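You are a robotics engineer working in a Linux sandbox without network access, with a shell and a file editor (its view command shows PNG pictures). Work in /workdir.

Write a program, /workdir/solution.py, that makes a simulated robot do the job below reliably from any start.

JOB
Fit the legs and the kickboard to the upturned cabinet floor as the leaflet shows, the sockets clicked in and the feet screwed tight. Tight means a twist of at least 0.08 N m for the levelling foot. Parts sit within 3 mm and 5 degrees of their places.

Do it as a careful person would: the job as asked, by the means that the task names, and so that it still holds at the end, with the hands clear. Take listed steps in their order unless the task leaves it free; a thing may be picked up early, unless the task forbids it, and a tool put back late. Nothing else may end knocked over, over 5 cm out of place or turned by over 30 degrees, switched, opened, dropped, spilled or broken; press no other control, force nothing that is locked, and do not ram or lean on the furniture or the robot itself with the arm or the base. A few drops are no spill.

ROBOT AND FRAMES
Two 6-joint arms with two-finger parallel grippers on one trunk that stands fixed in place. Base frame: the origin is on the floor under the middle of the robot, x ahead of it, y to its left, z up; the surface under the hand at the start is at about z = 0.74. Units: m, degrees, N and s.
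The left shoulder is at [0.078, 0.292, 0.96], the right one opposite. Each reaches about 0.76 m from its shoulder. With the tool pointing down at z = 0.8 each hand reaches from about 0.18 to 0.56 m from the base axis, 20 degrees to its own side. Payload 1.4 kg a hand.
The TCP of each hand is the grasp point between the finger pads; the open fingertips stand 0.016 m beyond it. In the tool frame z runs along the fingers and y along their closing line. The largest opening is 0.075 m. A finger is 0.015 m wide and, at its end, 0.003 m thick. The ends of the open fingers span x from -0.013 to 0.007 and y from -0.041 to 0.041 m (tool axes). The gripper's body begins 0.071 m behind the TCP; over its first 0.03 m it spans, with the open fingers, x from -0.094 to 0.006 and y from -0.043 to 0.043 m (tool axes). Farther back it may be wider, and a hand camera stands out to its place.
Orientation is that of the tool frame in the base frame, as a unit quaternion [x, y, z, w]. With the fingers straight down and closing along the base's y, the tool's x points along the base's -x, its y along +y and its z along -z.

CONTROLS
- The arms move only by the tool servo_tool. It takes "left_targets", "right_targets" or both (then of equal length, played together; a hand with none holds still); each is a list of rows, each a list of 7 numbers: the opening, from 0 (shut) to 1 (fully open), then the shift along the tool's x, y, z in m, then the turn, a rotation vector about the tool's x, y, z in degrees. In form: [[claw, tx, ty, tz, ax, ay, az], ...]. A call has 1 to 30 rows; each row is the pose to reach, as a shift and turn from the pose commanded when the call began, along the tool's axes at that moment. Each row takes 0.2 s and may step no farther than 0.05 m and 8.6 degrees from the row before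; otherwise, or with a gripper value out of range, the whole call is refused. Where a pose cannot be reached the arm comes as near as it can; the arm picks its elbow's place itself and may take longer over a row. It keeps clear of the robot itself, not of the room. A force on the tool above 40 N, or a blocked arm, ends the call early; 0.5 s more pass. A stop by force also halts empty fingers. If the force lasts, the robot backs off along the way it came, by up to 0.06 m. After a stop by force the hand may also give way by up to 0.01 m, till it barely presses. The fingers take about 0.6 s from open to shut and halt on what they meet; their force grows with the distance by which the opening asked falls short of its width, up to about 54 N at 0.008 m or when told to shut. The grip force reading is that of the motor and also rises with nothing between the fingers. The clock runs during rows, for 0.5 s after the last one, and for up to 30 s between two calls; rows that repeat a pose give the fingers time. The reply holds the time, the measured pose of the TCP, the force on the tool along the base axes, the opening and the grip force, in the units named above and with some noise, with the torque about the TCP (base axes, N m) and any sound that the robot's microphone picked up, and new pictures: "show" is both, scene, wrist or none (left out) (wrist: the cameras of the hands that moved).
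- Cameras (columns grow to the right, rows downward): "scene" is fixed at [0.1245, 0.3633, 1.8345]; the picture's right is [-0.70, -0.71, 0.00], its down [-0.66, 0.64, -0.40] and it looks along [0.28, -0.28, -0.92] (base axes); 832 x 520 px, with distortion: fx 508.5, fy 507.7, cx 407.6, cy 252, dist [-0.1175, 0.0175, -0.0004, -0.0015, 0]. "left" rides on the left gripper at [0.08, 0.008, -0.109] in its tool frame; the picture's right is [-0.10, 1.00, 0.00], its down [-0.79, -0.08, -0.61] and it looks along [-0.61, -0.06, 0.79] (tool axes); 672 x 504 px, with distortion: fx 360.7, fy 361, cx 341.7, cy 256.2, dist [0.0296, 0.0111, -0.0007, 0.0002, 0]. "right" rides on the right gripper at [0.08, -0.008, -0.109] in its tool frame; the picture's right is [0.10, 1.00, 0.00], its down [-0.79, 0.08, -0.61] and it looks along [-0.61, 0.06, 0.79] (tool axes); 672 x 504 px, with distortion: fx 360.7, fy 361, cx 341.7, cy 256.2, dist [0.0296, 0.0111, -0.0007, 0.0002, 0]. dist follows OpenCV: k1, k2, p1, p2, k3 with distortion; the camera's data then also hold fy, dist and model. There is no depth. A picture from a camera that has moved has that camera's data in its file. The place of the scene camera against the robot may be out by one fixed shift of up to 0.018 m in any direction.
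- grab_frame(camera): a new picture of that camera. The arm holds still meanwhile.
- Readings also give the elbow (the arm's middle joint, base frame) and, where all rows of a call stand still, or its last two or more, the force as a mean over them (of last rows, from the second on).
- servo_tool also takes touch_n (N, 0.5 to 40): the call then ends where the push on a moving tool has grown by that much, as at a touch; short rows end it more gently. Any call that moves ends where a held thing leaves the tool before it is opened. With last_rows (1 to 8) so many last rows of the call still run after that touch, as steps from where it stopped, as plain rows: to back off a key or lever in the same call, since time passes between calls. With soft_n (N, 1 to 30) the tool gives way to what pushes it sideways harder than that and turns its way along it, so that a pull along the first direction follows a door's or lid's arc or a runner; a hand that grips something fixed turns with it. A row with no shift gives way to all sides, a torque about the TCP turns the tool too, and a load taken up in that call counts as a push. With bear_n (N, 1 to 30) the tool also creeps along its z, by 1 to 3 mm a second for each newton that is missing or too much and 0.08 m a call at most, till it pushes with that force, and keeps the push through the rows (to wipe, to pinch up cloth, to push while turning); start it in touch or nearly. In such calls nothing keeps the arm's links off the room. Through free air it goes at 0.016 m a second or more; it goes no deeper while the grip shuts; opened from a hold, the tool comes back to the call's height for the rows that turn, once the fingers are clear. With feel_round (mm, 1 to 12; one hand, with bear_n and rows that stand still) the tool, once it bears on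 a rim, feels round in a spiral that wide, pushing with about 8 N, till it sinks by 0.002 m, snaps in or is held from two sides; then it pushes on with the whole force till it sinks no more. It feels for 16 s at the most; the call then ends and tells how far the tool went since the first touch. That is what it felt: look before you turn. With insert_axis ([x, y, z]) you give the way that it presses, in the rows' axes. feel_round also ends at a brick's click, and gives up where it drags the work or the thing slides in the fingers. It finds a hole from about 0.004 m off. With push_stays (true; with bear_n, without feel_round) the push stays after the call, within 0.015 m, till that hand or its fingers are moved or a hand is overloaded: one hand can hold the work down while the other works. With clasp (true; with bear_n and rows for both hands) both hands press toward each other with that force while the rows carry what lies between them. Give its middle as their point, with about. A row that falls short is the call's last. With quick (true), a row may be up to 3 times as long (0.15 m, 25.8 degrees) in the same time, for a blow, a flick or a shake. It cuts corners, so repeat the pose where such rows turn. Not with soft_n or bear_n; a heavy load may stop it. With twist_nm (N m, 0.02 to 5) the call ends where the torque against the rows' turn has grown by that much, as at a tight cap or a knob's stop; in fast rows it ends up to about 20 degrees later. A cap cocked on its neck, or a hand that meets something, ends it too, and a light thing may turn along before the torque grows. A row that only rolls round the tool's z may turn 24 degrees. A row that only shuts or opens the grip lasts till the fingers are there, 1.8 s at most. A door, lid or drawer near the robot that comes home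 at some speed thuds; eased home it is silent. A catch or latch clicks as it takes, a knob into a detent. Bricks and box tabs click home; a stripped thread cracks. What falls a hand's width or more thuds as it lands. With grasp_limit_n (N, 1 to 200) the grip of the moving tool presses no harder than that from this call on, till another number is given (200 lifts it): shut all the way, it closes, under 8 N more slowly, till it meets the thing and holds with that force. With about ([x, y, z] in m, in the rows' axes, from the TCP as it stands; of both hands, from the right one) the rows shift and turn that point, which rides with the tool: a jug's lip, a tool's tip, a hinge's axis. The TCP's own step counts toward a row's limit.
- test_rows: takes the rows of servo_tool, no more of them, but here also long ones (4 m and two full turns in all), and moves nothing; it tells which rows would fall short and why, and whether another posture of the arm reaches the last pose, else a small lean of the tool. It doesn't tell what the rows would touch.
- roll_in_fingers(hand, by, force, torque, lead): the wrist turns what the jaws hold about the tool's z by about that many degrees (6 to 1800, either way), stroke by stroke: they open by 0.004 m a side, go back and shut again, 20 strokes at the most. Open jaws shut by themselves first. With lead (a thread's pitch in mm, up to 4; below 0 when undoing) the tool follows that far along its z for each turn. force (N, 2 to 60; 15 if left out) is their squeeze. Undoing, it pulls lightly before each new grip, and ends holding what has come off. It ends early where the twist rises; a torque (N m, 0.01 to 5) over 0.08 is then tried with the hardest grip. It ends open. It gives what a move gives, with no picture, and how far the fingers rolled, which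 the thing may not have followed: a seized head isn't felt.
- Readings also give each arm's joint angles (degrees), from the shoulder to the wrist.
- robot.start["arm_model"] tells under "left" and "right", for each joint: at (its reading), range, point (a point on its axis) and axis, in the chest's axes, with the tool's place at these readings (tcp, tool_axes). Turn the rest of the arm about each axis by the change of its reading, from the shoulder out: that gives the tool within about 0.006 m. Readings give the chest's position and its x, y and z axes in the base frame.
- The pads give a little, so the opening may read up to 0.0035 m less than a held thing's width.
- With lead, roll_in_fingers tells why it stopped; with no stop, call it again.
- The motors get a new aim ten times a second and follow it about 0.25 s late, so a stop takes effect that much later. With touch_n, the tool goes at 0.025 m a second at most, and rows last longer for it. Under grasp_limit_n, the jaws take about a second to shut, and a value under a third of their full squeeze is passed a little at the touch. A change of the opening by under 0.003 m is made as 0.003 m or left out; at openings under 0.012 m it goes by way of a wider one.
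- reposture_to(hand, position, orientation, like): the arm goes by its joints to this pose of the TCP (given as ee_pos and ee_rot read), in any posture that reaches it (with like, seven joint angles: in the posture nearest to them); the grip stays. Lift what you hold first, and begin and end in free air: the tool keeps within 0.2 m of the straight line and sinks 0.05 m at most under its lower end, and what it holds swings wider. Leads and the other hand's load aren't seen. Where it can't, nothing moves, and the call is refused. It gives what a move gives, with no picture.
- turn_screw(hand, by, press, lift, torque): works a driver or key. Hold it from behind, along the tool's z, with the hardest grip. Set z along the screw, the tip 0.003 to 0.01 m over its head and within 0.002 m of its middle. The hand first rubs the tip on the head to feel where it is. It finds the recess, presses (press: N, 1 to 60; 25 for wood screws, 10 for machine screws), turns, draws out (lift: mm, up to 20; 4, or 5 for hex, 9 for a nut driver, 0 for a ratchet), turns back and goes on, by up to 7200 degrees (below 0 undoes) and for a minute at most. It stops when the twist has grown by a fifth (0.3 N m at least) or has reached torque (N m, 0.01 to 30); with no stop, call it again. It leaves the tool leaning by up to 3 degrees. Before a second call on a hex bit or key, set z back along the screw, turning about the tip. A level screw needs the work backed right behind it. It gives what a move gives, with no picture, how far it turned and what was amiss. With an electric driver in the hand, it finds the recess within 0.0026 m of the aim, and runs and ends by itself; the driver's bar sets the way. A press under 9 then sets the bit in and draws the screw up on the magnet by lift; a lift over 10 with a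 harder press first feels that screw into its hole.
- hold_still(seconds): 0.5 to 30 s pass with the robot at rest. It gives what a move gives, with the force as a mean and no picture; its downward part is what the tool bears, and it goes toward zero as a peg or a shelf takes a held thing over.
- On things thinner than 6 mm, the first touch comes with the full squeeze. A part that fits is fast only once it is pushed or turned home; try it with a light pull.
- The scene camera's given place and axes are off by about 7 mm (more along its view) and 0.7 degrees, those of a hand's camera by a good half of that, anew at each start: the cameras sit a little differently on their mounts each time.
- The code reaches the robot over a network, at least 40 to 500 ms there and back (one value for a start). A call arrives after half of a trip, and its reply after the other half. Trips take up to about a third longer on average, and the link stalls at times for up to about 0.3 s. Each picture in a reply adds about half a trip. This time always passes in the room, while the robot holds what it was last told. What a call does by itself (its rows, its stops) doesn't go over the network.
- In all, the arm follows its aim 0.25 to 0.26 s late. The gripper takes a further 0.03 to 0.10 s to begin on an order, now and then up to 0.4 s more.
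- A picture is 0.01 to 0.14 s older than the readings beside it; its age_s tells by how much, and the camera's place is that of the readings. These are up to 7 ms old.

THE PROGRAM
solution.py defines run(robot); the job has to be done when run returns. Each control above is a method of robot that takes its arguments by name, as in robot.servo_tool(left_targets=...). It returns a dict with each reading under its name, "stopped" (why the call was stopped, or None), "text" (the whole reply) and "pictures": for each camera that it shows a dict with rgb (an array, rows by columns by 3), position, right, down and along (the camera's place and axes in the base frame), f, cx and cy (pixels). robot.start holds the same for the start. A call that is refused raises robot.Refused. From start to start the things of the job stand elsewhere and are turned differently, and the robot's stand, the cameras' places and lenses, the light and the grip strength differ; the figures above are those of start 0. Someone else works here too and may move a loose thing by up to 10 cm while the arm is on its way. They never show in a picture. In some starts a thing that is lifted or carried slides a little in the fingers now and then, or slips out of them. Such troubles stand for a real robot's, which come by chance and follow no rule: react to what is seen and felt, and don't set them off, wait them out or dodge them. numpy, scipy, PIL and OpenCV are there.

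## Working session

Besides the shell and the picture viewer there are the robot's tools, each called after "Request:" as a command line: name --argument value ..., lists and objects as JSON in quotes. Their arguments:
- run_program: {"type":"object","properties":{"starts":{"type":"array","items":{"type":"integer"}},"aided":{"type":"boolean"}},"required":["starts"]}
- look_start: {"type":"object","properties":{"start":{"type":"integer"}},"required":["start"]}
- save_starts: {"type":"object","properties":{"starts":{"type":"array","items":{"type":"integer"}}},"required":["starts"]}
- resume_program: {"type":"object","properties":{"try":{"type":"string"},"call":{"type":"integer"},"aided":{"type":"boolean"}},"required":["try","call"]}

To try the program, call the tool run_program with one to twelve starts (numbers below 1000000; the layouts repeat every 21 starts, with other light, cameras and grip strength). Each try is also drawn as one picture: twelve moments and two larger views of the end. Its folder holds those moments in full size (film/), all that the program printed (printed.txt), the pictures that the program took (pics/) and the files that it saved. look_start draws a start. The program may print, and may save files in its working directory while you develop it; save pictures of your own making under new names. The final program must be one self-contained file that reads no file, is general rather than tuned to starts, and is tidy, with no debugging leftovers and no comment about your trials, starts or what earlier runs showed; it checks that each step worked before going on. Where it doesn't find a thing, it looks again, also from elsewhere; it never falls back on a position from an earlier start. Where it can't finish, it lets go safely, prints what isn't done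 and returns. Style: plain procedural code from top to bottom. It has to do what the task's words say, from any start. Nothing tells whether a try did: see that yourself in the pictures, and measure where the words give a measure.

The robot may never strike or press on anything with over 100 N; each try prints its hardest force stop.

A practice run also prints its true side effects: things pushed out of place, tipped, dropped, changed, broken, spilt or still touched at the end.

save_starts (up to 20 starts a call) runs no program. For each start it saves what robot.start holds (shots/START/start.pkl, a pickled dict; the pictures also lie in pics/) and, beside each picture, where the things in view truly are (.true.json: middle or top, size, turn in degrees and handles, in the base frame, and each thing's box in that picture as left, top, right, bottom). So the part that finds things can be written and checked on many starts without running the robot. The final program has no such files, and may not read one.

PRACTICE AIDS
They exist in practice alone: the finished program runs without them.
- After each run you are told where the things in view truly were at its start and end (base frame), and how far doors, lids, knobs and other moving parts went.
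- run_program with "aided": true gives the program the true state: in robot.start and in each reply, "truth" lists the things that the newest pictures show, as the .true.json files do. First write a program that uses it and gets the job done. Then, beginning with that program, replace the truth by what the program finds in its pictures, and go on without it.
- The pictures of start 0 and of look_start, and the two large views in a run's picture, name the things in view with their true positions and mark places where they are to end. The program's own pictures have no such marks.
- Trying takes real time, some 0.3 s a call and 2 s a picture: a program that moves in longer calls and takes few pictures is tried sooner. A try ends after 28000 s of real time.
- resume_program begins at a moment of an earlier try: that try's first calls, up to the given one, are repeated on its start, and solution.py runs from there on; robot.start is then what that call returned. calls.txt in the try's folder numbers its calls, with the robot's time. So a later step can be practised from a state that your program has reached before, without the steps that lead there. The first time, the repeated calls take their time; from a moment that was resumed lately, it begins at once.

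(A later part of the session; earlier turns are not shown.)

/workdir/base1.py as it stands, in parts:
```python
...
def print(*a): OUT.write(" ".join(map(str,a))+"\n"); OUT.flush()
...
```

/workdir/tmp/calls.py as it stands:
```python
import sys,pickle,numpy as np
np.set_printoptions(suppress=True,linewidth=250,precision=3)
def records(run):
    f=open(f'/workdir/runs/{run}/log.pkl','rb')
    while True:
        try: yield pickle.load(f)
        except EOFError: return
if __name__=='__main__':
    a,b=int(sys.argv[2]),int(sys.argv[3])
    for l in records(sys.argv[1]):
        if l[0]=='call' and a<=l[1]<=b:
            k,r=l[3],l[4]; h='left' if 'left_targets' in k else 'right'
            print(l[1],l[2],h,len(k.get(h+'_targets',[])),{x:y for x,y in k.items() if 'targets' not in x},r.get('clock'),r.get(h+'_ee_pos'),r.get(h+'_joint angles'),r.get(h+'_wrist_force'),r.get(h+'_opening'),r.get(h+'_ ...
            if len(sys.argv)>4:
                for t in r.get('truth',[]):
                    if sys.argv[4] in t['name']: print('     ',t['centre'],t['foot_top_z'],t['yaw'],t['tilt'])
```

View /workdir/runs/037_start7/film.png

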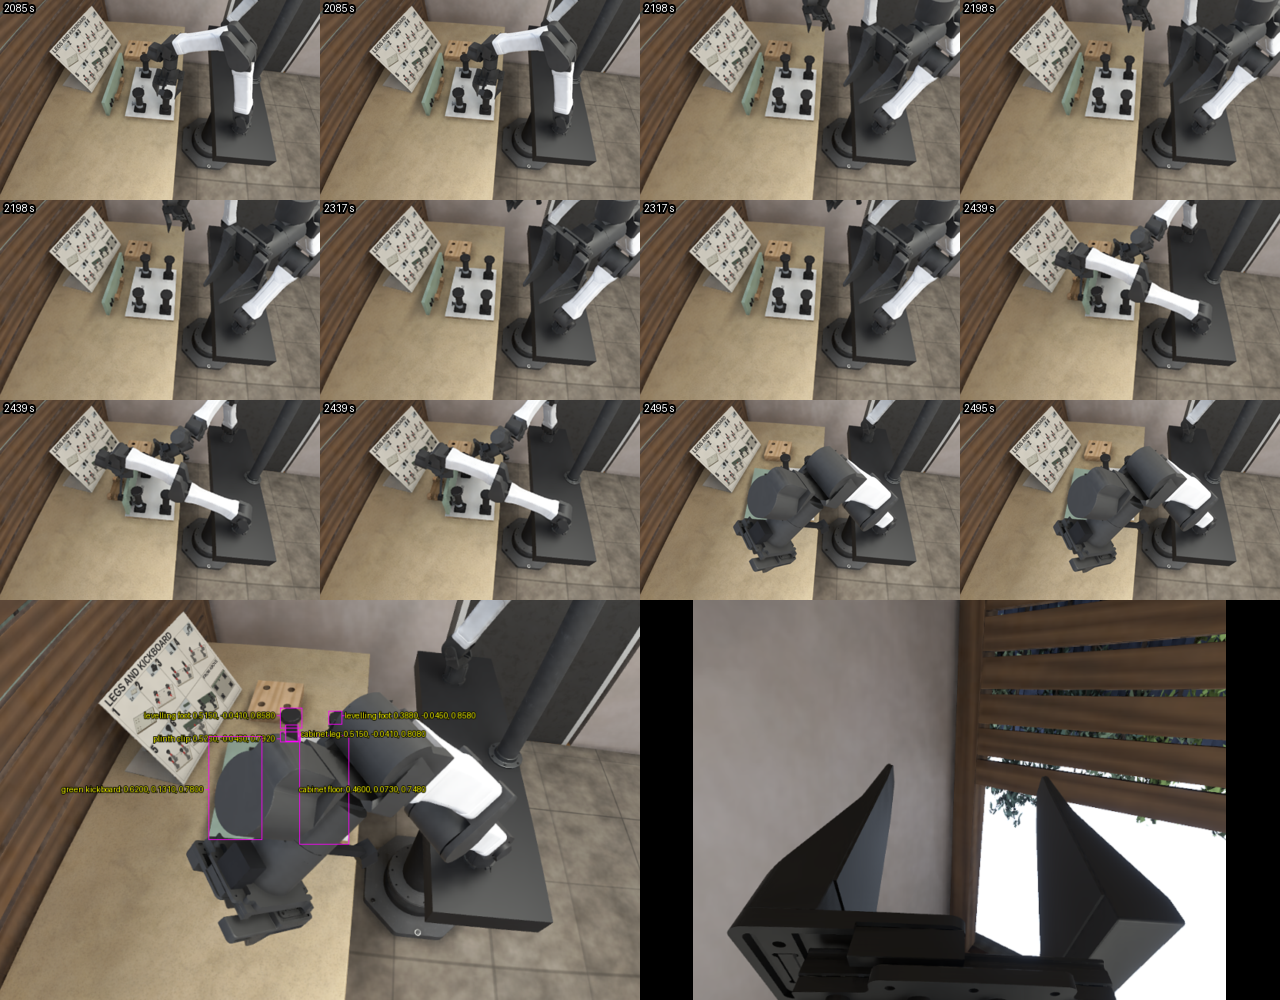

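```bash
cd /workdir/tmp; export OMP_NUM_THREADS=1 OPENBLAS_NUM_THREADS=1; cat > q7.py <<'E'
from calls import *
import sys
a,b=int(sys.argv[2]),int(sys.argv[3])
for l in records(sys.argv[1]):
    if l[0]=='call' and a<=l[1]<=b and l[2]!='grab_frame':
        k,r=l[3],l[4]; h='left' if 'left_targets' in k or k.get('hand')=='left' else 'right'
        t=[t for t in r.get('truth',[]) if 'kick' in t['name']]
        print(l[1],l[2][:4],h[0],len(k.get(h+'_targets',[])),r[h+'_ee_pos'],[round(x) for x in r[h+'_joint angles']],[round(x) for x in r[h+'_wrist_force']],round(r[h+'_opening']*1e3),[(x['centre'],x['foot_top_z'][0],x['yaw'],x['tilt']) for x in t],(r['stopped'] or '')[28:60],[x[:40] for x in r if 'reach' in x])
E
python3 q7.py 037_start7 747 759;  python3 q7.py 037_start7 835 859
```

```text
747 serv l 9 [0.6519, 0.0943, 0.8561] [13, 61, 0, 52, 33, 52, -76] [-4, 1, 2] 45 [([0.659, 0.08, 0.803], 0.746, -90.0, 0)]  []
748 serv l 6 [0.6474, 0.0914, 0.8558] [13, 61, 0, 52, 34, 51, -75] [-1, 1, 3] 20 [([0.651, 0.077, 0.803], 0.745, -90.0, 10)]  []
749 serv l 7 [0.6452, 0.0914, 0.8726] [13, 60, 0, 47, 40, 53, -76] [-7, -1, -14] 18 [([0.65, 0.075, 0.808], 0.741, -90.0, 11)]  []
750 serv l 6 [0.6451, 0.0912, 0.8728] [14, 60, 0, 47, 40, 53, -76] [-6, -1, -14] 18 [([0.65, 0.075, 0.808], 0.741, -89.0, 11)]  []
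751 serv l 18 [0.6398, 0.0911, 0.8728] [13, 72, 0, 23, 59, 52, -75] [17, -7, -14] 16 [([0.649, 0.075, 0.808], 0.741, -89.0, 11)]  []
752 serv r 26 [0.4697, 0.074, 0.9674] [46, 35, 0, 69, 34, 110, 32] [-1, -2, 2] 75 [([0.649, 0.075, 0.808], 0.741, -89.0, 11)]  []
754 repo l 0 [0.6436, 0.0905, 0.8728] [13, 72, 0, 22, 58, 52, -75] [11, 0, 0] 16 [([0.649, 0.075, 0.808], 0.742, -89.0, 11)]  []
755 serv l 12 [0.6429, 0.0913, 0.8716] [13, 62, 0, 43, 43, 51, -75] [-8, 1, -2] 17 [([0.649, 0.075, 0.808], 0.742, -89.0, 12)] : the force on the tool passed i []
756 serv l 9 [0.6437, 0.0916, 0.8744] [13, 66, 0, 35, 50, 52, -75] [-10, 1, -14] 17 [([0.649, 0.075, 0.809], 0.741, -89.0, 12)]  []
757 serv r 25 [0.2944, -0.4643, 1.3052] [-37, -21, 0, 70, 58, 86, -1] [2, 1, 4] 75 [([0.649, 0.075, 0.809], 0.741, -89.0, 12)]  []
758 serv l 30 [0.6425, 0.0906, 0.8737] [14, 63, 0, 41, 46, 52, -75] [-10, 2, -5] 17 [([0.649, 0.075, 0.809], 0.741, -89.0, 12)] ): the arm was blocked; the comm []
759 serv l 3 [0.6424, 0.0902, 0.873] [14, 63, 0, 41, 45, 52, -75] [2, 0, 0] 17 [([0.649, 0.075, 0.809], 0.741, -89.0, 12)] : the force on the tool changed  []
835 serv l 8 [0.6535, 0.0925, 0.8587] [13, 62, 0, 49, 35, 51, -76] [-11, 3, 0] 45 [([0.66, 0.077, 0.803], 0.746, -90.0, 0)]  []
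836 serv l 6 [0.6548, 0.0913, 0.8619] [13, 62, 0, 49, 34, 51, -76] [-3, 2, 2] 21 [([0.656, 0.077, 0.804], 0.745, -90.0, 5)]  []
837 serv l 10 [0.6447, 0.0926, 0.8801] [13, 61, 0, 43, 44, 52, -76] [2, -1, -6] 18 [([0.65, 0.076, 0.814], 0.75, -90.0, 11)]  []
838 serv l 6 [0.6388, 0.0926, 0.8782] [13, 61, 0, 43, 45, 52, -76] [2, 0, -6] 16 [([0.646, 0.076, 0.812], 0.748, -90.0, 15)]  []
839 serv l 16 [0.57, 0.0956, 0.8958] [13, 70, 0, 18, 80, 48, -70] [-5, 1, -4] 16 [([0.562, 0.08, 0.832], 0.768, -88.0, 4)]  []
840 serv r 28 [0.4402, 0.0715, 0.9657] [55, 28, 0, 90, 12, 127, 8] [0, 1, 3] 75 [([0.562, 0.08, 0.833], 0.768, -88.0, 4)]  []
842 repo l 0 [0.5722, 0.0947, 0.902] [13, 70, 0, 16, 81, 48, -71] [-3, 1, -2] 15 [([0.565, 0.079, 0.839], 0.775, -88.0, 3)]  []
843 serv l 8 [0.5721, 0.0995, 0.9485] [12, 72, 0, 3, 88, 46, -71] [6, 0, 0] 15 [([0.568, 0.079, 0.886], 0.825, -88.0, 2)]  []
844 serv l 10 [0.567, 0.0934, 0.8995] [14, 77, 0, 3, 88, 47, -70] [8, 1, 2] 15 [([0.559, 0.079, 0.836], 0.774, -88.0, 4)]  []
846 repo l 0 [0.5703, 0.0908, 0.8965] [14, 77, 0, 4, 86, 46, -70] [-2, 1, -4] 15 [([0.562, 0.075, 0.833], 0.773, -88.0, 3)]  []
847 serv l 5 [0.57, 0.0996, 0.9003] [12, 77, 0, 3, 88, 46, -72] [4, 0, -5] 15 [([0.561, 0.081, 0.836], 0.777, -89.0, 3)]  []
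848 serv l 7 [0.5673, 0.0972, 0.899] [13, 77, 0, 3, 88, 46, -72] [7, 1, 0] 15 [([0.559, 0.082, 0.836], 0.776, -89.0, 3)]  []
850 repo l 0 [0.5707, 0.0932, 0.891] [13, 79, 0, 2, 87, 45, -71] [11, 2, 16] 16 [([0.563, 0.077, 0.831], 0.772, -88.0, 3)]  []
851 serv l 6 [0.5734, 0.0946, 0.8909] [12, 79, 0, 2, 87, 44, -70] [9, 1, 10] 16 [([0.564, 0.075, 0.83], 0.772, -88.0, 4)]  []
852 serv l 7 [0.5722, 0.0921, 0.8908] [13, 79, 0, 2, 86, 44, -70] [9, 0, 11] 16 [([0.564, 0.075, 0.83], 0.772, -88.0, 4)]  []
854 serv l 3 [0.5742, 0.0869, 0.8849] [12, 80, 0, 2, 85, 41, -70] [22, 5, 27] 16 [([0.566, 0.07, 0.828], 0.77, -88.0, 6)]  []
855 serv r 27 [0.2999, -0.4691, 1.2999] [-37, -20, 0, 70, 57, 87, 1] [2, 2, -3] 75 [([0.563, 0.063, 0.823], 0.755, -88.0, 6)]  []
856 serv l 30 [0.5743, 0.0784, 0.885] [14, 80, 0, 2, 84, 43, -69] [1, -1, 5] 16 [([0.563, 0.063, 0.823], 0.756, -88.0, 6)] : the force on the tool passed i []
857 serv l 8 [0.5744, 0.0784, 0.886] [14, 80, 0, 2, 84, 43, -69] [1, -1, 4] 16 [([0.563, 0.063, 0.823], 0.755, -88.0, 6)] : the force on the tool changed  []
858 serv l 19 [0.5598, 0.4394, 1.0658] [-18, 57, 0, 0, 88, 79, -18] [-3, -1, -3] 45 [([0.62, 0.131, 0.78], 0.755, -84.0, 80)] ): the arm was blocked; the comm []
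859 serv l 19 [0.4514, 0.5818, 1.1652] [-35, 44, 0, 2, 88, 92, 0] [0, 1, 0] 45 [([0.62, 0.131, 0.78], 0.755, -84.0, 80)] ): the arm was blocked; the comm []
```

```bash
cd /workdir; wc -l src/*; cat src/p00_head.py src/p30_arm.py
```

```text
   110 src/p00_head.py
   137 src/p10_shapes.py
   226 src/p20_vision.py
   102 src/p30_arm.py
   247 src/p40_moving.py
   252 src/p45_clearance.py
   235 src/p50_calibration.py
   354 src/p55_survey.py
   300 src/p60_planning.py
   268 src/p65_handling.py
   273 src/p70_fitting.py
   117 src/p80_board.py
   109 src/p90_run.py
  2730 total
"""Fit sockets, legs, clips, feet and kickboard to the upturned cabinet floor.

The hand cameras measure everything against edge models of the parts. The floor's holes and
edges also calibrate the arms, whose readings are some millimetres and degrees off.
"""
from itertools import combinations, permutations, product

import cv2
import numpy as np
from scipy import ndimage
from scipy.optimize import least_squares, linear_sum_assignment
from scipy.spatial import ConvexHull
from scipy.spatial.distance import cdist
from scipy.spatial.transform import Rotation

MM = 0.001
DEG = np.pi / 180
TABLE = 0.74
AREA = np.array([(0.15, -0.62), (0.95, 0.72)])
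HANDS = ("left", "right")
SIDE = {"left": 1.0, "right": -1.0}
UP = np.array([0.0, 0.0, 1.0])


# ---------------------------------------------------------------- frames

def rot_about(axis, angle):
    """Turns about a base axis, one for each angle."""
    turn = np.zeros(np.shape(angle) + (3, 3))
    a, b = (axis + 1) % 3, (axis + 2) % 3
    turn[..., axis, axis] = 1
    turn[..., a, a] = turn[..., b, b] = np.cos(angle)
    turn[..., b, a] = np.sin(angle)
    turn[..., a, b] = -turn[..., b, a]
    return turn


def rot_x(angle):
    return rot_about(0, angle)


def rot_y(angle):
    return rot_about(1, angle)


def rot_z(angle):
    return rot_about(2, angle)


def frame(turn=np.eye(3), place=(0, 0, 0)):
    pose = np.zeros(np.broadcast_shapes(turn.shape[:-2], np.shape(place)[:-1]) + (4, 4))
    pose[..., :3, :3], pose[..., :3, 3], pose[..., 3, 3] = turn, place, 1
    return pose


def inverse(pose):
    back = np.swapaxes(pose[..., :3, :3], -1, -2)
    return frame(back, -(back @ pose[..., :3, 3:])[..., 0])


def apply(pose, points):
    """Points carried by one pose, or the same points by each of many poses."""
    points = np.asarray(points, float)
    place = pose[..., None, :3, 3] if points.ndim > 1 else pose[..., :3, 3]
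    return points @ np.swapaxes(pose[..., :3, :3], -1, -2) + place


def shifted(pose, by):
    return frame(pose[..., :3, :3], pose[..., :3, 3] + by)


def turn_of(vector):
    return cv2.Rodrigues(np.asarray(vector, float))[0]


def vector_of(turn):
    return Rotation.from_matrix(turn).as_rotvec()


def moved(pose, step):
    """The pose shifted and turned about its own origin, along the base axes."""
    return frame(turn_of(step[3:]) @ pose[:3, :3], pose[:3, 3] + step[:3])


def step_between(old, new):
    turn = new[..., :3, :3] @ np.swapaxes(old[..., :3, :3], -1, -2)
    return np.concatenate([new[..., :3, 3] - old[..., :3, 3], vector_of(turn)], -1)


def yaw_of(pose):
    return np.arctan2(pose[1, 0] - pose[0, 1], pose[0, 0] + pose[1, 1])


def tilt_of(pose):
    return np.arccos(np.clip(pose[2, 2], -1, 1))


def wrap(angle, period=2 * np.pi):
    return (angle + period / 2) % period - period / 2


def unit(vector):
    return vector / (np.linalg.norm(vector, axis=-1, keepdims=True) + 1e-12)


def spread(millimetres, degrees):
    """Standard deviations of a pose step."""
    return np.r_[np.ones(3) * millimetres * MM, np.ones(3) * degrees * DEG]


# ---------------------------------------------------------------- arm geometry

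SHOULDER = {hand: np.array([0.06, 0.3 * SIDE[hand], 0.9599]) for hand in HANDS}
LOWEST = np.array([-100, -50, 24, -84, 6, -114]) * DEG
HIGHEST = np.array([125, 114, 168, 84, 174, 114]) * DEG
MIDWAY = np.array([20, 30, 90, 40, 90, 0]) * DEG
DOWN = np.diag([-1.0, 1.0, -1.0])
# Carries poses as an arm reads them to where they are; the robot doesn't stand quite level.
STANCE = {hand: np.eye(4) for hand in HANDS}


def chain(hand, q):
    """Tool pose, joint places and joint axes; q may hold many postures."""
    side, q = SIDE[hand], np.asarray(q)
    base = STANCE[hand][:3, :3] @ rot_z(-side * q[..., 0])
    upper = base @ rot_y(q[..., 1])
    fore = upper @ rot_y(q[..., 2] - np.pi / 2)
    wrist = fore @ rot_y(q[..., 3])
    swung = wrist @ rot_z(side * (q[..., 4] - np.pi / 2))
    rolled = swung @ rot_x(-side * q[..., 5])
    links = [0 * base[..., 0], 0.02 * base[..., 0], 0.264 * upper[..., 2],
             fore @ (0.245, 0, 0.06), 0.074 * wrist[..., 0], 0 * base[..., 0]]
    places = apply(STANCE[hand], SHOULDER[hand]) + np.cumsum(np.stack(links, -2), -2)
    axes = np.stack([-side * base[..., 2], base[..., 1], base[..., 1], base[..., 1],
                     side * wrist[..., 2], -side * swung[..., 0]], -2)
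    tool = frame(rolled @ rot_y(np.pi / 2), places[..., 5, :] + rolled @ (0.1663, 0, -0.044))
    return tool, places, axes


def tool_at(hand, q):
    return chain(hand, q)[0]


def jacobian(hand, q, point=None):
    tool, places, axes = chain(hand, q)
    return np.vstack([np.cross(axes, (tool[:3, 3] if point is None else point) - places).T, axes.T])


def joints_for(hand, tool):
    """The posture for each tool pose; the elbow comes out straight where it is too far."""
    tool = inverse(STANCE[hand]) @ tool
    side, turn = SIDE[hand], tool[..., :3, :3]
    centre = tool[..., :3, 3] - turn @ (0.044, 0, 0.1663) - SHOULDER[hand]
    bearing = np.arctan2(centre[..., 1], centre[..., 0])
    local = rot_z(-bearing) @ turn
    dip = wrap(np.arctan2(-local[..., 2, 2], local[..., 0, 2]) - np.pi / 2) + np.pi / 2
    swing = np.arcsin(np.clip(local[..., 1, 2], -1, 1))
    rest = rot_z(-swing) @ rot_y(-dip) @ local
    roll = np.arctan2(rest[..., 2, 1], rest[..., 1, 1])
    out = np.hypot(centre[..., 0], centre[..., 1]) - 0.02 - 0.074 * np.cos(dip)
    up = centre[..., 2] + 0.074 * np.sin(dip)
    upper, fore = 0.264, np.hypot(0.245, 0.06)
    bend = np.arccos(np.clip((out ** 2 + up ** 2 - upper ** 2 - fore ** 2) / (2 * upper * fore),
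                             -1, 1))
    lift = np.arctan2(out, up) - np.arctan2(fore * np.sin(bend), upper + fore * np.cos(bend))
    elbow = bend + np.arctan2(0.06, 0.245)
    return np.stack([-side * bearing, lift, elbow, dip - lift - elbow + np.pi / 2,
                     np.pi / 2 + side * swing, -side * roll], -1)


def leeway(q):
    """The angle that is left to the nearest joint limit."""
    return np.minimum(q - LOWEST, HIGHEST - q).min(-1)


def bearing_of(hand, point):
    away = point - SHOULDER[hand]
    return np.arctan2(away[..., 1], away[..., 0])


def hand_turn(yaw, pitch, lean=0.0):
    """Fingers down, pitched away from the camera's side, then turned about the vertical."""
    return rot_z(yaw) @ rot_y(-np.asarray(pitch)) @ rot_x(lean) @ DOWN


def weight_torques(hand, q):
    tool, places, axes = chain(hand, q)
    middles = (places[..., 1:4, :] + places[..., 2:5, :]) / 2
    masses = [(1.47, middles[..., 0, :], 2), (0.98, middles[..., 1, :], 3),
              (0.47, middles[..., 2, :], 4), (1.0, places[..., 5, :] + 0.07 * tool[..., :3, 2], 6)]
    return sum((np.cross(point[..., None, :] - places, -9.8 * mass * UP) * axes).sum(-1)
               * (np.arange(6) < carriers) for mass, point, carriers in masses)


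# An arm's errors: joint offsets, the camera's seat, sag per N m, joint gains, and its stance.
ERRORS = np.r_[np.zeros(12), np.array([0, 0.02, 0.12, 0.4, 0.15, 0]) * DEG, np.zeros(11)]
ERROR_SPREAD = np.r_[np.full(6, 1.6 * DEG), spread(3, 0.6),
                     np.array([0.01, 0.03, 0.1, 0.3, 0.5, 0.01]) * DEG, np.full(6, 0.003),
                     0.002, 0.002, 0.004, 0.6 * DEG, 0.9 * DEG]
PLAY = np.array([0.15, 0.02, 0.0, 0.09, 0.13, 0.07]) * DEG


def joint_error(hand, q, way, errors):
    """True minus read joint angles; way tells to which side each motor pulls."""
    return (errors[:6] + errors[12:18] * weight_torques(hand, q) + errors[18:24] * (q - MIDWAY)
            - PLAY * way)


def stance_of(hand, errors):
    return moved(frame(place=SHOULDER[hand]), np.r_[errors[24:], 0]) @ frame(place=-SHOULDER[hand])
```

```bash
cd /workdir; cat src/p40_moving.py src/p45_clearance.py
```

```text
# ---------------------------------------------------------------- moving

WORLD = {}
ARMS = {}
STIFFNESS = np.array([80.0, 80.0, 80.0, 12.0, 10.0, 10.0])
FRICTION = np.array([0.42, 1.35, 1.05, 1.05, 0.95, 0.68]) * DEG
RUN_UP = np.array([1.0, 1.8, 1.5, -3.0, 1.6, 1.3]) * DEG
# A joint may run on to its aim, so on the way over things none is led downward.
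NOT_DOWN = np.array([np.inf, 0, 0, np.inf, np.inf, np.inf])
STRAIGHT = 42 * DEG
WIDEST = 0.075
BOARD_WEIGHT = 3.2


def picture_pose(picture):
    turn = Rotation.from_matrix(np.c_[picture["right"], picture["down"], picture["along"]])
    return frame(turn.as_matrix(), picture["position"])


def read_joints(hand, reply):
    """The joint readings, sharpened by the finer reading of the tool's pose."""
    q = np.array(reply[hand + "_joint angles"])[[0, 1, 3, 4, 5, 6]] * DEG
    read = STANCE[hand] @ frame(Rotation.from_quat(reply[hand + "_ee_rot"]).as_matrix(),
                                reply[hand + "_ee_pos"])
    scale = spread(0.1, 0.08)
    rows = np.vstack([jacobian(hand, q) / scale[:, None], np.eye(6) / (0.04 * DEG)])
    misses = np.r_[step_between(tool_at(hand, q), read) / scale, np.zeros(6)]
    return q + np.linalg.lstsq(rows, misses, rcond=None)[0]


def begin(robot):
    WORLD.update(robot=robot, reply=robot.start, things=[], sightings=[], sounds="", floor=None,
                 views=[], failed=[], plan={}, known=False, ground=None, slack=0.0,
                 random=np.random.default_rng(0),
                 white={hand: np.full(3, 180.0) for hand in HANDS})
    for hand in HANDS:
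        STANCE[hand] = np.eye(4)
        q = read_joints(hand, robot.start)
        ARMS[hand] = {
            "q": q, "aim": q, "sure": False, "way": np.zeros(6), "claw": 1.0, "held": None,
            "opening": WIDEST, "errors": ERRORS.copy(), "calibrated": False,
            "drag": np.c_[np.zeros(6), FRICTION],
            "doubt": np.tile(np.diag([0.7, 0.2]) ** 2, (6, 1, 1)),
            "picture": robot.start["pictures"][hand],
            "seat": inverse(tool_at(hand, q)) @ picture_pose(robot.start["pictures"][hand])}


def burden(hand, q):
    """How far the weight of the board, if the hand holds it, bends each joint."""
    held = ARMS[hand]["held"]
    if not held or held["thing"]["kind"] != "board":
        return np.zeros(6)
    middle = apply(tool_at(hand, q) @ held["grip"], 0.055 * UP)
    return jacobian(hand, q, middle)[2] * BOARD_WEIGHT / STIFFNESS


def note(reply):
    """Take over the readings of a reply."""
    WORLD["reply"] = reply
    WORLD["sounds"] += str(reply.get("heard") or "")
    for hand, arm in ARMS.items():
        arm["q"] = read_joints(hand, reply)
        arm["opening"] = reply[hand + "_opening"]
        lag = arm["aim"] - arm["q"] - arm["drag"][:, 0] - burden(hand, arm["q"])
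        arm["way"] = np.tanh(3 * lag / FRICTION)
    return reply


def posture(hand):
    """The true joint angles."""
    arm = ARMS[hand]
    return arm["q"] + joint_error(hand, arm["q"], arm["way"], arm["errors"])


def tool_now(hand):
    return tool_at(hand, posture(hand))


def as_read(hand, q, way=0.0):
    errors = ARMS[hand]["errors"]
    return q - joint_error(hand, q - errors[:6], way, errors)


def row_lengths(hand, postures):
    """The length of each step between postures, in rows at full speed."""
    tools = tool_at(hand, postures)
    steps = step_between(tools[:-1], tools[1:])
    return np.maximum(np.linalg.norm(steps[:, :3], axis=1) / 0.042,
                      np.linalg.norm(steps[:, 3:], axis=1) / (7.5 * DEG))


def rows_through(hand, aims):
    """The aims with as many more between them as the robot needs."""
    rows = []
    for last, aim in zip([ARMS[hand]["aim"]] + aims, aims):
        size = 4 * row_lengths(hand, np.linspace(last, aim, 5)).max()
        rows += list(np.linspace(last, aim, int(size) + 2)[1:])
    return rows


def paced(hand, path, paces):
    """Postures, one a row, along a path; they keep under its paces, start gently and end gently."""
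    along = np.r_[0, np.cumsum(row_lengths(hand, path) + 1e-9)]
    limits = np.ones(len(path)) * paces
    limits[[0, -1]] = np.minimum(limits[[0, -1]], 0.15)
    speeds = np.sqrt((limits ** 2 + 0.4 * np.abs(along[:, None] - along)).min(1))
    times = np.r_[0, np.cumsum(2 * np.diff(along) / (speeds[1:] + speeds[:-1]))]
    ticks = np.linspace(0, times[-1], int(times[-1]) + 2)[1:]
    return np.column_stack([np.interp(ticks, times, angles) for angles in path.T])


def send(hand, aims, claw=None, **options):
    """Play joint aims, one a row.

    The robot's own aim isn't sure after a stop, a nearly straight elbow or a joint at its limit.
    """
    arm = ARMS[hand]
    arm["claw"] = arm["claw"] if claw is None else float(np.clip(claw, 0, 1))
    aims = np.clip(aims, LOWEST - np.array([3, 3, 6, 3, 3, 3]) * DEG, HIGHEST + 3 * DEG)
    arm["sure"] &= aims[:, 2].min() > STRAIGHT and leeway(aims).min() > 0
    while len(aims):
        steps = inverse(tool_at(hand, arm["aim"])) @ tool_at(hand, aims[:30])
        turns = vector_of(steps[:, :3, :3]) / DEG
        count = np.cumprod(np.linalg.norm(turns, axis=1) < 90).sum()
        rows = np.c_[np.full(len(steps), arm["claw"]), steps[:, :3, 3], turns][:count]
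        extra = {key: value for key, value in options.items() if key != "show" or count == len(aims)}
        reply = WORLD["robot"].servo_tool(**{hand + "_targets": rows.tolist()}, **extra)
        arm["aim"], aims = aims[count - 1], aims[count:]
        if reply["stopped"]:
            arm["aim"], arm["sure"] = read_joints(hand, reply), False
            return note(reply)
        note(reply)
        if any(key.startswith(hand + " hand out of reach") for key in reply):
            far = row_lengths(hand, np.array([arm["q"], arm["aim"]]))[0] > 0.75
            arm["aim"] = arm["q"]
            reply = dict(take_aim(hand), stopped="out of reach" if far else None, pictures={})
            if far:
                return reply
            aims = np.array(rows_through(hand, list(aims)))
    return reply


def friction_share(hand, q):
    """The friction in the second joint grows with its load."""
    return np.where(np.arange(6) == 1, 0.3 + 0.085 * np.abs(weight_torques(hand, q)), 1.0)


def learn_drag(hand, before, sides):
    """Update the sag and friction of the joints that were just driven to these sides."""
    arm = ARMS[hand]
    went = (arm["q"] - before) * sides / DEG
    lag = arm["aim"] - arm["q"] - burden(hand, arm["q"])
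    for j in np.nonzero(sides)[0]:
        doubt = arm["doubt"][j] + np.diag([0.04, 0.005])
        row = np.array([1.0, sides[j] * friction_share(hand, arm["q"])[j]])
        miss = lag[j] - row @ arm["drag"][j]
        if went[j] > 0.35 or miss * sides[j] > 0:
            gain = doubt @ row / (row @ doubt @ row + 0.3 ** 2)
            arm["drag"][j] += gain * miss
            doubt = doubt - np.outer(gain, row @ doubt)
        arm["drag"][j, 1] = np.clip(arm["drag"][j, 1], 0.5 * FRICTION[j], 1.6 * FRICTION[j])
        arm["doubt"][j] = doubt


def follow(hand, postures, claw=None, load=0.0, rest=1, lead=np.inf, **options):
    """Move through true postures, one a row, leading each joint by its friction, up to lead.

    load holds joint torques to add; rest is the number of rows for which the last one is kept.
    """
    arm = ARMS[hand]
    last, way, aims = posture(hand), np.zeros(6), []
    for q in np.atleast_2d(postures):
        moves = np.abs(q - last) > 0.1 * DEG
        way = np.where(moves, np.sign(q - last), way)
        side = np.where(way != 0, way, arm["way"])
        friction = arm["drag"][:, 1] * friction_share(hand, q) * (side + way) / 2
        aims.append(as_read(hand, q, side) + arm["drag"][:, 0] + np.minimum(friction, lead)
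                    + load / STIFFNESS + burden(hand, q))
        last = np.where(moves, q, last)
    rest += 3 * (aims[-1][2] < STRAIGHT)
    return send(hand, np.array(rows_through(hand, aims) + aims[-1:] * rest), claw, **options)


def sweep(hand, postures, pace, **options):
    """Move smoothly through postures."""
    return follow(hand, paced(hand, filled([posture(hand), *postures]), pace), **options)


def filled(postures):
    """The postures with more between them, in small steps."""
    return np.vstack([np.linspace(a, b, int(np.abs(a - b).max() / (2 * DEG)) + 2)
                      for a, b in zip(postures, postures[1:])])


def glide(hand, goal, pace=0.3, **options):
    """Move the tool along the straight way to a pose."""
    start = tool_now(hand)
    poses = [moved(start, part * step_between(start, goal)) for part in np.linspace(0, 1, 7)[1:]]
    return sweep(hand, joints_for(hand, np.array(poses)), pace, **options)


def run_in(hand, q, joints=1.0, **options):
    """Come down to a posture with a run-up for the joints; from rest they would jump."""
    start = q - joints * RUN_UP
    if not ARMS[hand]["sure"]:
        take_aim(hand)
    unhindered(hand, sweep(hand, [start], 0.25))
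    before = ARMS[hand]["q"]
    reply = unhindered(hand, follow(hand, np.linspace(start, q, 6)[1:], rest=2, **options))
    if q[2] > 34 * DEG:
        learn_drag(hand, before, np.sign(joints * RUN_UP))
    return reply


def trim(hand, point, miss, **options):
    """Make up for a level miss of a point by the wrist alone, which stops more exactly."""
    q = posture(hand)
    q[3:5] -= np.linalg.solve(jacobian(hand, q, point)[:2, 3:5], miss[:2])
    return run_in(hand, q, np.array([0, 0, 0, 0.6, 1, 0]), **options)


def relax(hand, **options):
    """Stop pushing."""
    return follow(hand, posture(hand), **options)


def set_claw(hand, opening, rows=4, **options):
    return send(hand, np.array([ARMS[hand]["aim"]] * rows), opening / WIDEST, **options)


def take_aim(hand):
    """Give the arm a known aim again, where it stands."""
    arm, robot = ARMS[hand], WORLD["robot"]
    aim = arm["q"] + arm["drag"][:, 0] + burden(hand, arm["q"])
    tool = inverse(STANCE[hand]) @ tool_at(hand, aim)
    try:
        reply = robot.reposture_to(hand=hand, position=tool[:3, 3].tolist(),
                                   orientation=Rotation.from_matrix(tool[:3, :3]).as_quat().tolist(),
                                   like=np.insert(aim / DEG, 2, 0).tolist())
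    except robot.Refused:
        dbg("take_aim refused", (aim / DEG).round())  #D
        return WORLD["reply"]
    dbg("resync", hand[0], ((arm["aim"] - aim) / DEG).round(1), ((read_joints(hand, reply) - arm["q"]) / DEG).round(1))  #D
    arm["aim"], arm["sure"] = aim, True
    return note(reply)


# ---------------------------------------------------------------- keeping clear

# What each thing takes up, in mm: middle, half sizes, and whether it is round about z.
BULK = {
    "socket": [((0, 0, 8), (29, 29, 8), False), ((0, 0, 27), (23, 23, 11), True)],
    "leg": [((0, 0, 47.5), (16, 16, 47.5), True)],
    "foot": [((0, 0, 15), (10, 10, 15), True), ((0, 0, 39), (17, 17, 9), True),
             ((0, 0, 56), (27, 27, 8), True)],
    "clip": [((0, 0, 8), (21, 21, 8), True), ((0, 29, 8), (10, 10, 8), False)],
    "floor": [((0, 0, -8), (170, 120, 8), False)],
    "board": [((0, 0, 57.5), (170, 8, 57.5), False), ((-115, -12, 38), (15, 5, 16), False),
              ((115, -12, 38), (15, 5, 16), False)],
    "stand": [((0, 0, 15), (69, 30, 15), False)],
    "block": [((0, 0, 21), (78, 78, 21), False)],
    "leaflet": [((0, 0, z + 19), (215, 97 - 0.36 * z, 19), False) for z in range(0, 265, 38)],
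    "trunk": [((40, 0, 800), (146, 456, 58), False), ((-20, 0, 1300), (75, 75, 500), True)],
    "shoulders": [((60, y, 900), (72, 72, 120), True) for y in (-300, 300)],
}
TRUNK = {"kind": "trunk", "pose": np.eye(4)}


def finger_balls():
    balls = []
    for z, far, radius in ((14, -10, 2), (7, -13, 2), (0, -18, 2.5), (-8, -25, 3.5), (-17, -33, 5),
                           (-28, -42, 7), (-42, -55, 10), (-58, -85, 11)):
        for x in np.linspace(7 - radius, far + radius, int(-far / (6 + radius)) + 2):
            balls.append((x, radius, z, radius))
    return np.array(balls) * MM


FINGER_BALLS = finger_balls()
BODY_BALLS = MM * np.array(
    [(x, y, -82, 14) for x in (-80, -56, -32, -8) for y in (-32, -11, 11, 32)]
    + [(-44, 0, -120, 34), (-44, 0, -160, 38), (15, 0, -125, 8), (35, 0, -122, 8),
       (55, 0, -119, 8)]
    + [(x, y, z, radius) for x, z, radius in ((78, -118, 12), (88, -137, 18)) for y in (-6, 6)])


def skin(kind):
    """Points on a thing's surface."""
    points = []
    for middle, half, round_ in BULK[kind]:
        if round_:
            points.append(middle + prism(circle(half[0], 12), -half[2], half[2]))
            points.append(middle + layers((circle(half[0], 12), 0)))
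        else:
            points.append(np.add(middle, box(*(np.linspace(-h, h, int(h / 12) + 2) for h in half))))
    return np.vstack(points) * MM


SKINS = {kind: skin(kind) for kind in ("socket", "leg", "foot", "clip", "board")}


def distance_to(thing, points):
    back, shape = inverse(thing["pose"]) / MM, np.shape(points)[:-1]
    local = (back[:3, :3] @ np.reshape(points, (-1, 3)).T + back[:3, 3:]).astype(np.float32)
    nearest = np.inf
    for middle, half, round_ in BULK[thing["kind"]]:
        x, y, z = (np.abs(row - at) for row, at in zip(local, middle))
        out = [np.sqrt(x * x + y * y) - half[0]] if round_ else [x - half[0], y - half[1]]
        out.append(z - half[2])
        nearest = np.minimum(nearest, np.sqrt(sum(np.maximum(way, 0) ** 2 for way in out))
                             + np.minimum(np.maximum.reduce(out), 0))
    return nearest.reshape(shape) * MM


def hand_balls(opening):
    finger = FINGER_BALLS + (0, opening / 2, 0, 0)
    return np.vstack([finger, finger * (1, -1, 1, 1), BODY_BALLS])


def arm_balls(hand, q):
    """Middles and radii of balls that cover the arm's links."""
    places = chain(hand, q)[1]
    spots = [(1, 0.5, 0.045), (1, 1.0, 0.06), (2, 0.25, 0.05), (2, 0.5, 0.04), (2, 0.75, 0.04),
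             (2, 1.0, 0.045), (3, 0.6, 0.05)]
    middles = [places[..., j, :] * (1 - part) + places[..., j + 1, :] * part for j, part, _ in spots]
    return np.stack(middles, -2), np.array([radius for _, _, radius in spots])


def gaps(middles, radii, things, table=True):
    """The least distance of each row of balls from the things; far ones aren't measured.

    A thing marked as tippy has a margin round it, and beyond that its distance counts by half.
    """
    gap = (middles[..., 2] - radii).min(-1) - TABLE if table else np.ones(middles.shape[:-2])
    centres = (middles[:, 0] + middles[:, -1]) / 2
    size = np.sqrt(((middles - centres[:, None]) ** 2 @ np.ones(3)).max(-1)) + radii.max()
    for thing in things:
        margin, care = (0.005, 2) if thing.get("tippy") else (0, 1)
        near = distance_to(thing, centres) - size - margin < np.clip(gap * care, 0, 0.06)
        if near.any():
            apart = (distance_to(thing, middles[near]) - radii).min(-1) - margin
            gap[near] = np.min([gap[near], apart, apart / care], 0)
    return gap


def obstacles(*but):
    held = [arm["held"]["thing"] for arm in ARMS.values() if arm["held"]]
    return [t for t in WORLD["things"] if not any(t is other for other in list(but) + held)]


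def drawn(*but):
    """The things that show in pictures, and aren't held."""
    return obstacles(*but) + [TRUNK]


def other_hand(hand):
    return HANDS[hand == "left"]


def clearance(hand, postures, opening, things, load=np.zeros((0, 4))):
    """For each posture, how clear the arm is of the things, and of the robot by its readings."""
    balls, things = np.vstack([hand_balls(opening), load]), things + [TRUNK]
    gap = np.minimum(gaps(apply(tool_at(hand, postures), balls[:, :3]), balls[:, 3], things),
                     gaps(*arm_balls(hand, postures), things))
    postures = as_read(hand, postures)
    own, sizes = arm_balls(hand, postures)
    middles = apply(tool_at(hand, postures), balls[:, :3])
    body = [{"kind": kind, "pose": STANCE[hand]} for kind in ("trunk", "shoulders")]
    upper = np.sqrt((middles - own[:, :1]) ** 2 @ np.ones(3)) - balls[:, 3] - 0.055
    return gap, np.min([gaps(middles, balls[:, 3], body, False) - 0.004, upper.min(-1),
                        gaps(own, sizes, body[:1], False)], 0)


def load_balls(hand):
    """Points that cover what the hand holds, as balls."""
    held = ARMS[hand]["held"]
    points = apply(held["grip"], SKINS[held["thing"]["kind"]]) if held else np.zeros((0, 3))
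    return np.c_[points, np.zeros(len(points))]


def rough_balls(hand, q):
    """A few balls that cover the whole arm."""
    balls = MM * np.array([(-10, 0, -10, 50), (-44, 0, -75, 75), (-44, 0, -150, 45),
                           (30, 0, -120, 20), (80, 0, -114, 25)])
    return np.vstack([np.column_stack(arm_balls(hand, q)),
                      np.c_[apply(tool_at(hand, q), balls[:, :3]), balls[:, 3]]])


def room(hand, postures):
    """For each posture, how clear the arm and its load are of the things and the robot."""
    postures, opening = np.atleast_2d(postures), ARMS[hand]["opening"]
    held = ARMS[other_hand(hand)]["held"]
    loads = [dict(held["thing"], pose=part_now(other_hand(hand)))] if held else []
    gap = np.minimum(*clearance(hand, postures, opening, obstacles() + loads, load_balls(hand)))
    balls = np.vstack([hand_balls(opening), load_balls(hand)])
    own, sizes = arm_balls(hand, postures)
    middles = np.concatenate([apply(tool_at(hand, postures), balls[:, :3]), own], -2)
    for *middle, radius in rough_balls(other_hand(hand), posture(other_hand(hand))):
        apart = np.linalg.norm(middles - middle, axis=-1) - np.r_[balls[:, 3], sizes] - radius
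        gap = np.minimum(gap, apart.min(-1) - 0.01)
    return gap


def way_room(hand, postures):
    """What room a way has to spare; near its ends it needs no more than they have."""
    path = filled(postures)
    gap = room(hand, path)
    places = tool_at(hand, path)[:, :3, 3]
    wanted, needed = 0.03, 0.012
    for end in (0, -1):
        apart = np.linalg.norm(places - places[end], axis=1) + 0.1 * np.abs(path - path[end]).max(1)
        wanted = np.minimum(wanted, gap[end] - 0.003 + 0.25 * apart)
        needed = np.minimum(needed, gap[end] - 0.006 + 0.06 * apart)
    return (gap - wanted).min() if (gap > needed).all() else -np.inf


def as_easy(q, start, give):
    """Whether a posture keeps off the limits and a straight elbow, or is about as near as start."""
    return (leeway(q) > min(leeway(start), 0) - give * DEG
            and q[2] > min(start[2], STRAIGHT) - (2 + 2 * give) * DEG)


def lifted(hand, q, height):
    """The posture that has the hand and its load above that height, tipped as little as it can."""
    tool, _, axes = chain(hand, q)
    balls = np.vstack([hand_balls(ARMS[hand]["opening"]), load_balls(hand)])
    outward = np.cross(axes[1], UP)
    for tip, back in sorted(product(range(0, 50, 4), range(0, 30, 2)), key=lambda c: c[0] + 3 * c[1]):
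        pose = moved(tool, np.r_[-0.01 * back * outward, -tip * DEG * axes[1]])
        rise = height - (apply(pose, balls[:, :3])[:, 2] - balls[:, 3]).min()
        if rise <= 0 and not tip and not back:
            return q
        higher = joints_for(hand, shifted(pose, max(rise, 0) * UP))
        if as_easy(higher, q, 0):
            return higher
    return q


def way_out(hand, q, height):
    """The clearest way from a posture up to a height: at once, or drawn back first."""
    tool = tool_at(hand, q)
    inward = unit((SHOULDER[hand] - tool[:3, 3]) * (1, 1, 0))
    shifts = np.array([0 * UP, 0.03 * UP, -0.05 * tool[:3, 2], 0.03 * unit(UP + inward)])
    best, most = [q], -np.inf
    for back in joints_for(hand, shifted(tool, shifts)):
        if most < 0 and as_easy(back, q, 2):
            way = [q, back, lifted(hand, back, height)]
            best, most = max((best, most), (way, way_room(hand, way)), key=lambda pair: pair[1])
    return best


def ways_to(hand, goal):
    """Ways worth trying: over all that may stand on the table, unless the goal is near."""
    start, ends = posture(hand), []
    if np.abs(step_between(*tool_at(hand, np.array([start, goal]))) / spread(120, 25)).max() < 1:
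        yield [start, goal]
    for height in (0.87, 0.9, 0.93, 0.97, 1.02):
        first, last = way_out(hand, start, height), way_out(hand, goal, height)[::-1]
        ends.append((first, last))
        yield first + last
        yield first + [lifted(hand, (first[-1] + last[0]) / 2, height)] + last
    for first, last in ends * 14:
        between = np.array([first[-1], last[0]]) + WORLD["random"].normal(0, 18 * DEG, (2, 6))
        yield first + list(np.clip(between, LOWEST, HIGHEST)) + last


def plan_way(hand, goal):
    """Postures that lead to the goal, raised as far as the things on the way need it."""
    best, most = None, -np.inf
    for tried, way in enumerate(ways_to(hand, goal)):
        spare = way_room(hand, way)
        if spare > most:
            best, most = way, spare
        if most > -0.0004 * tried:
            break
    return best


def unhindered(hand, reply):
    if reply["stopped"]:
        raise RuntimeError("the %s arm was stopped: %s" % (hand, reply["stopped"]))
    return reply


def travel(hand, goal, pace=0.9, **options):
    """Go to a posture by a clear way, the slower the less room it has."""
    way = plan_way(hand, goal)
    if way is None:
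        raise RuntimeError("the %s arm has no clear way" % hand)
    path = filled(way)
    paces = np.clip(room(hand, path) / 0.065, 0.2, pace)
    return unhindered(hand, follow(hand, paced(hand, path, paces), lead=NOT_DOWN, **options))


def park(hand):
    goal = np.array([-35, -25, 75, 60, 90, 0]) * DEG
    if np.abs(posture(hand) - goal).max() > 6 * DEG:
        travel(hand, goal)
```

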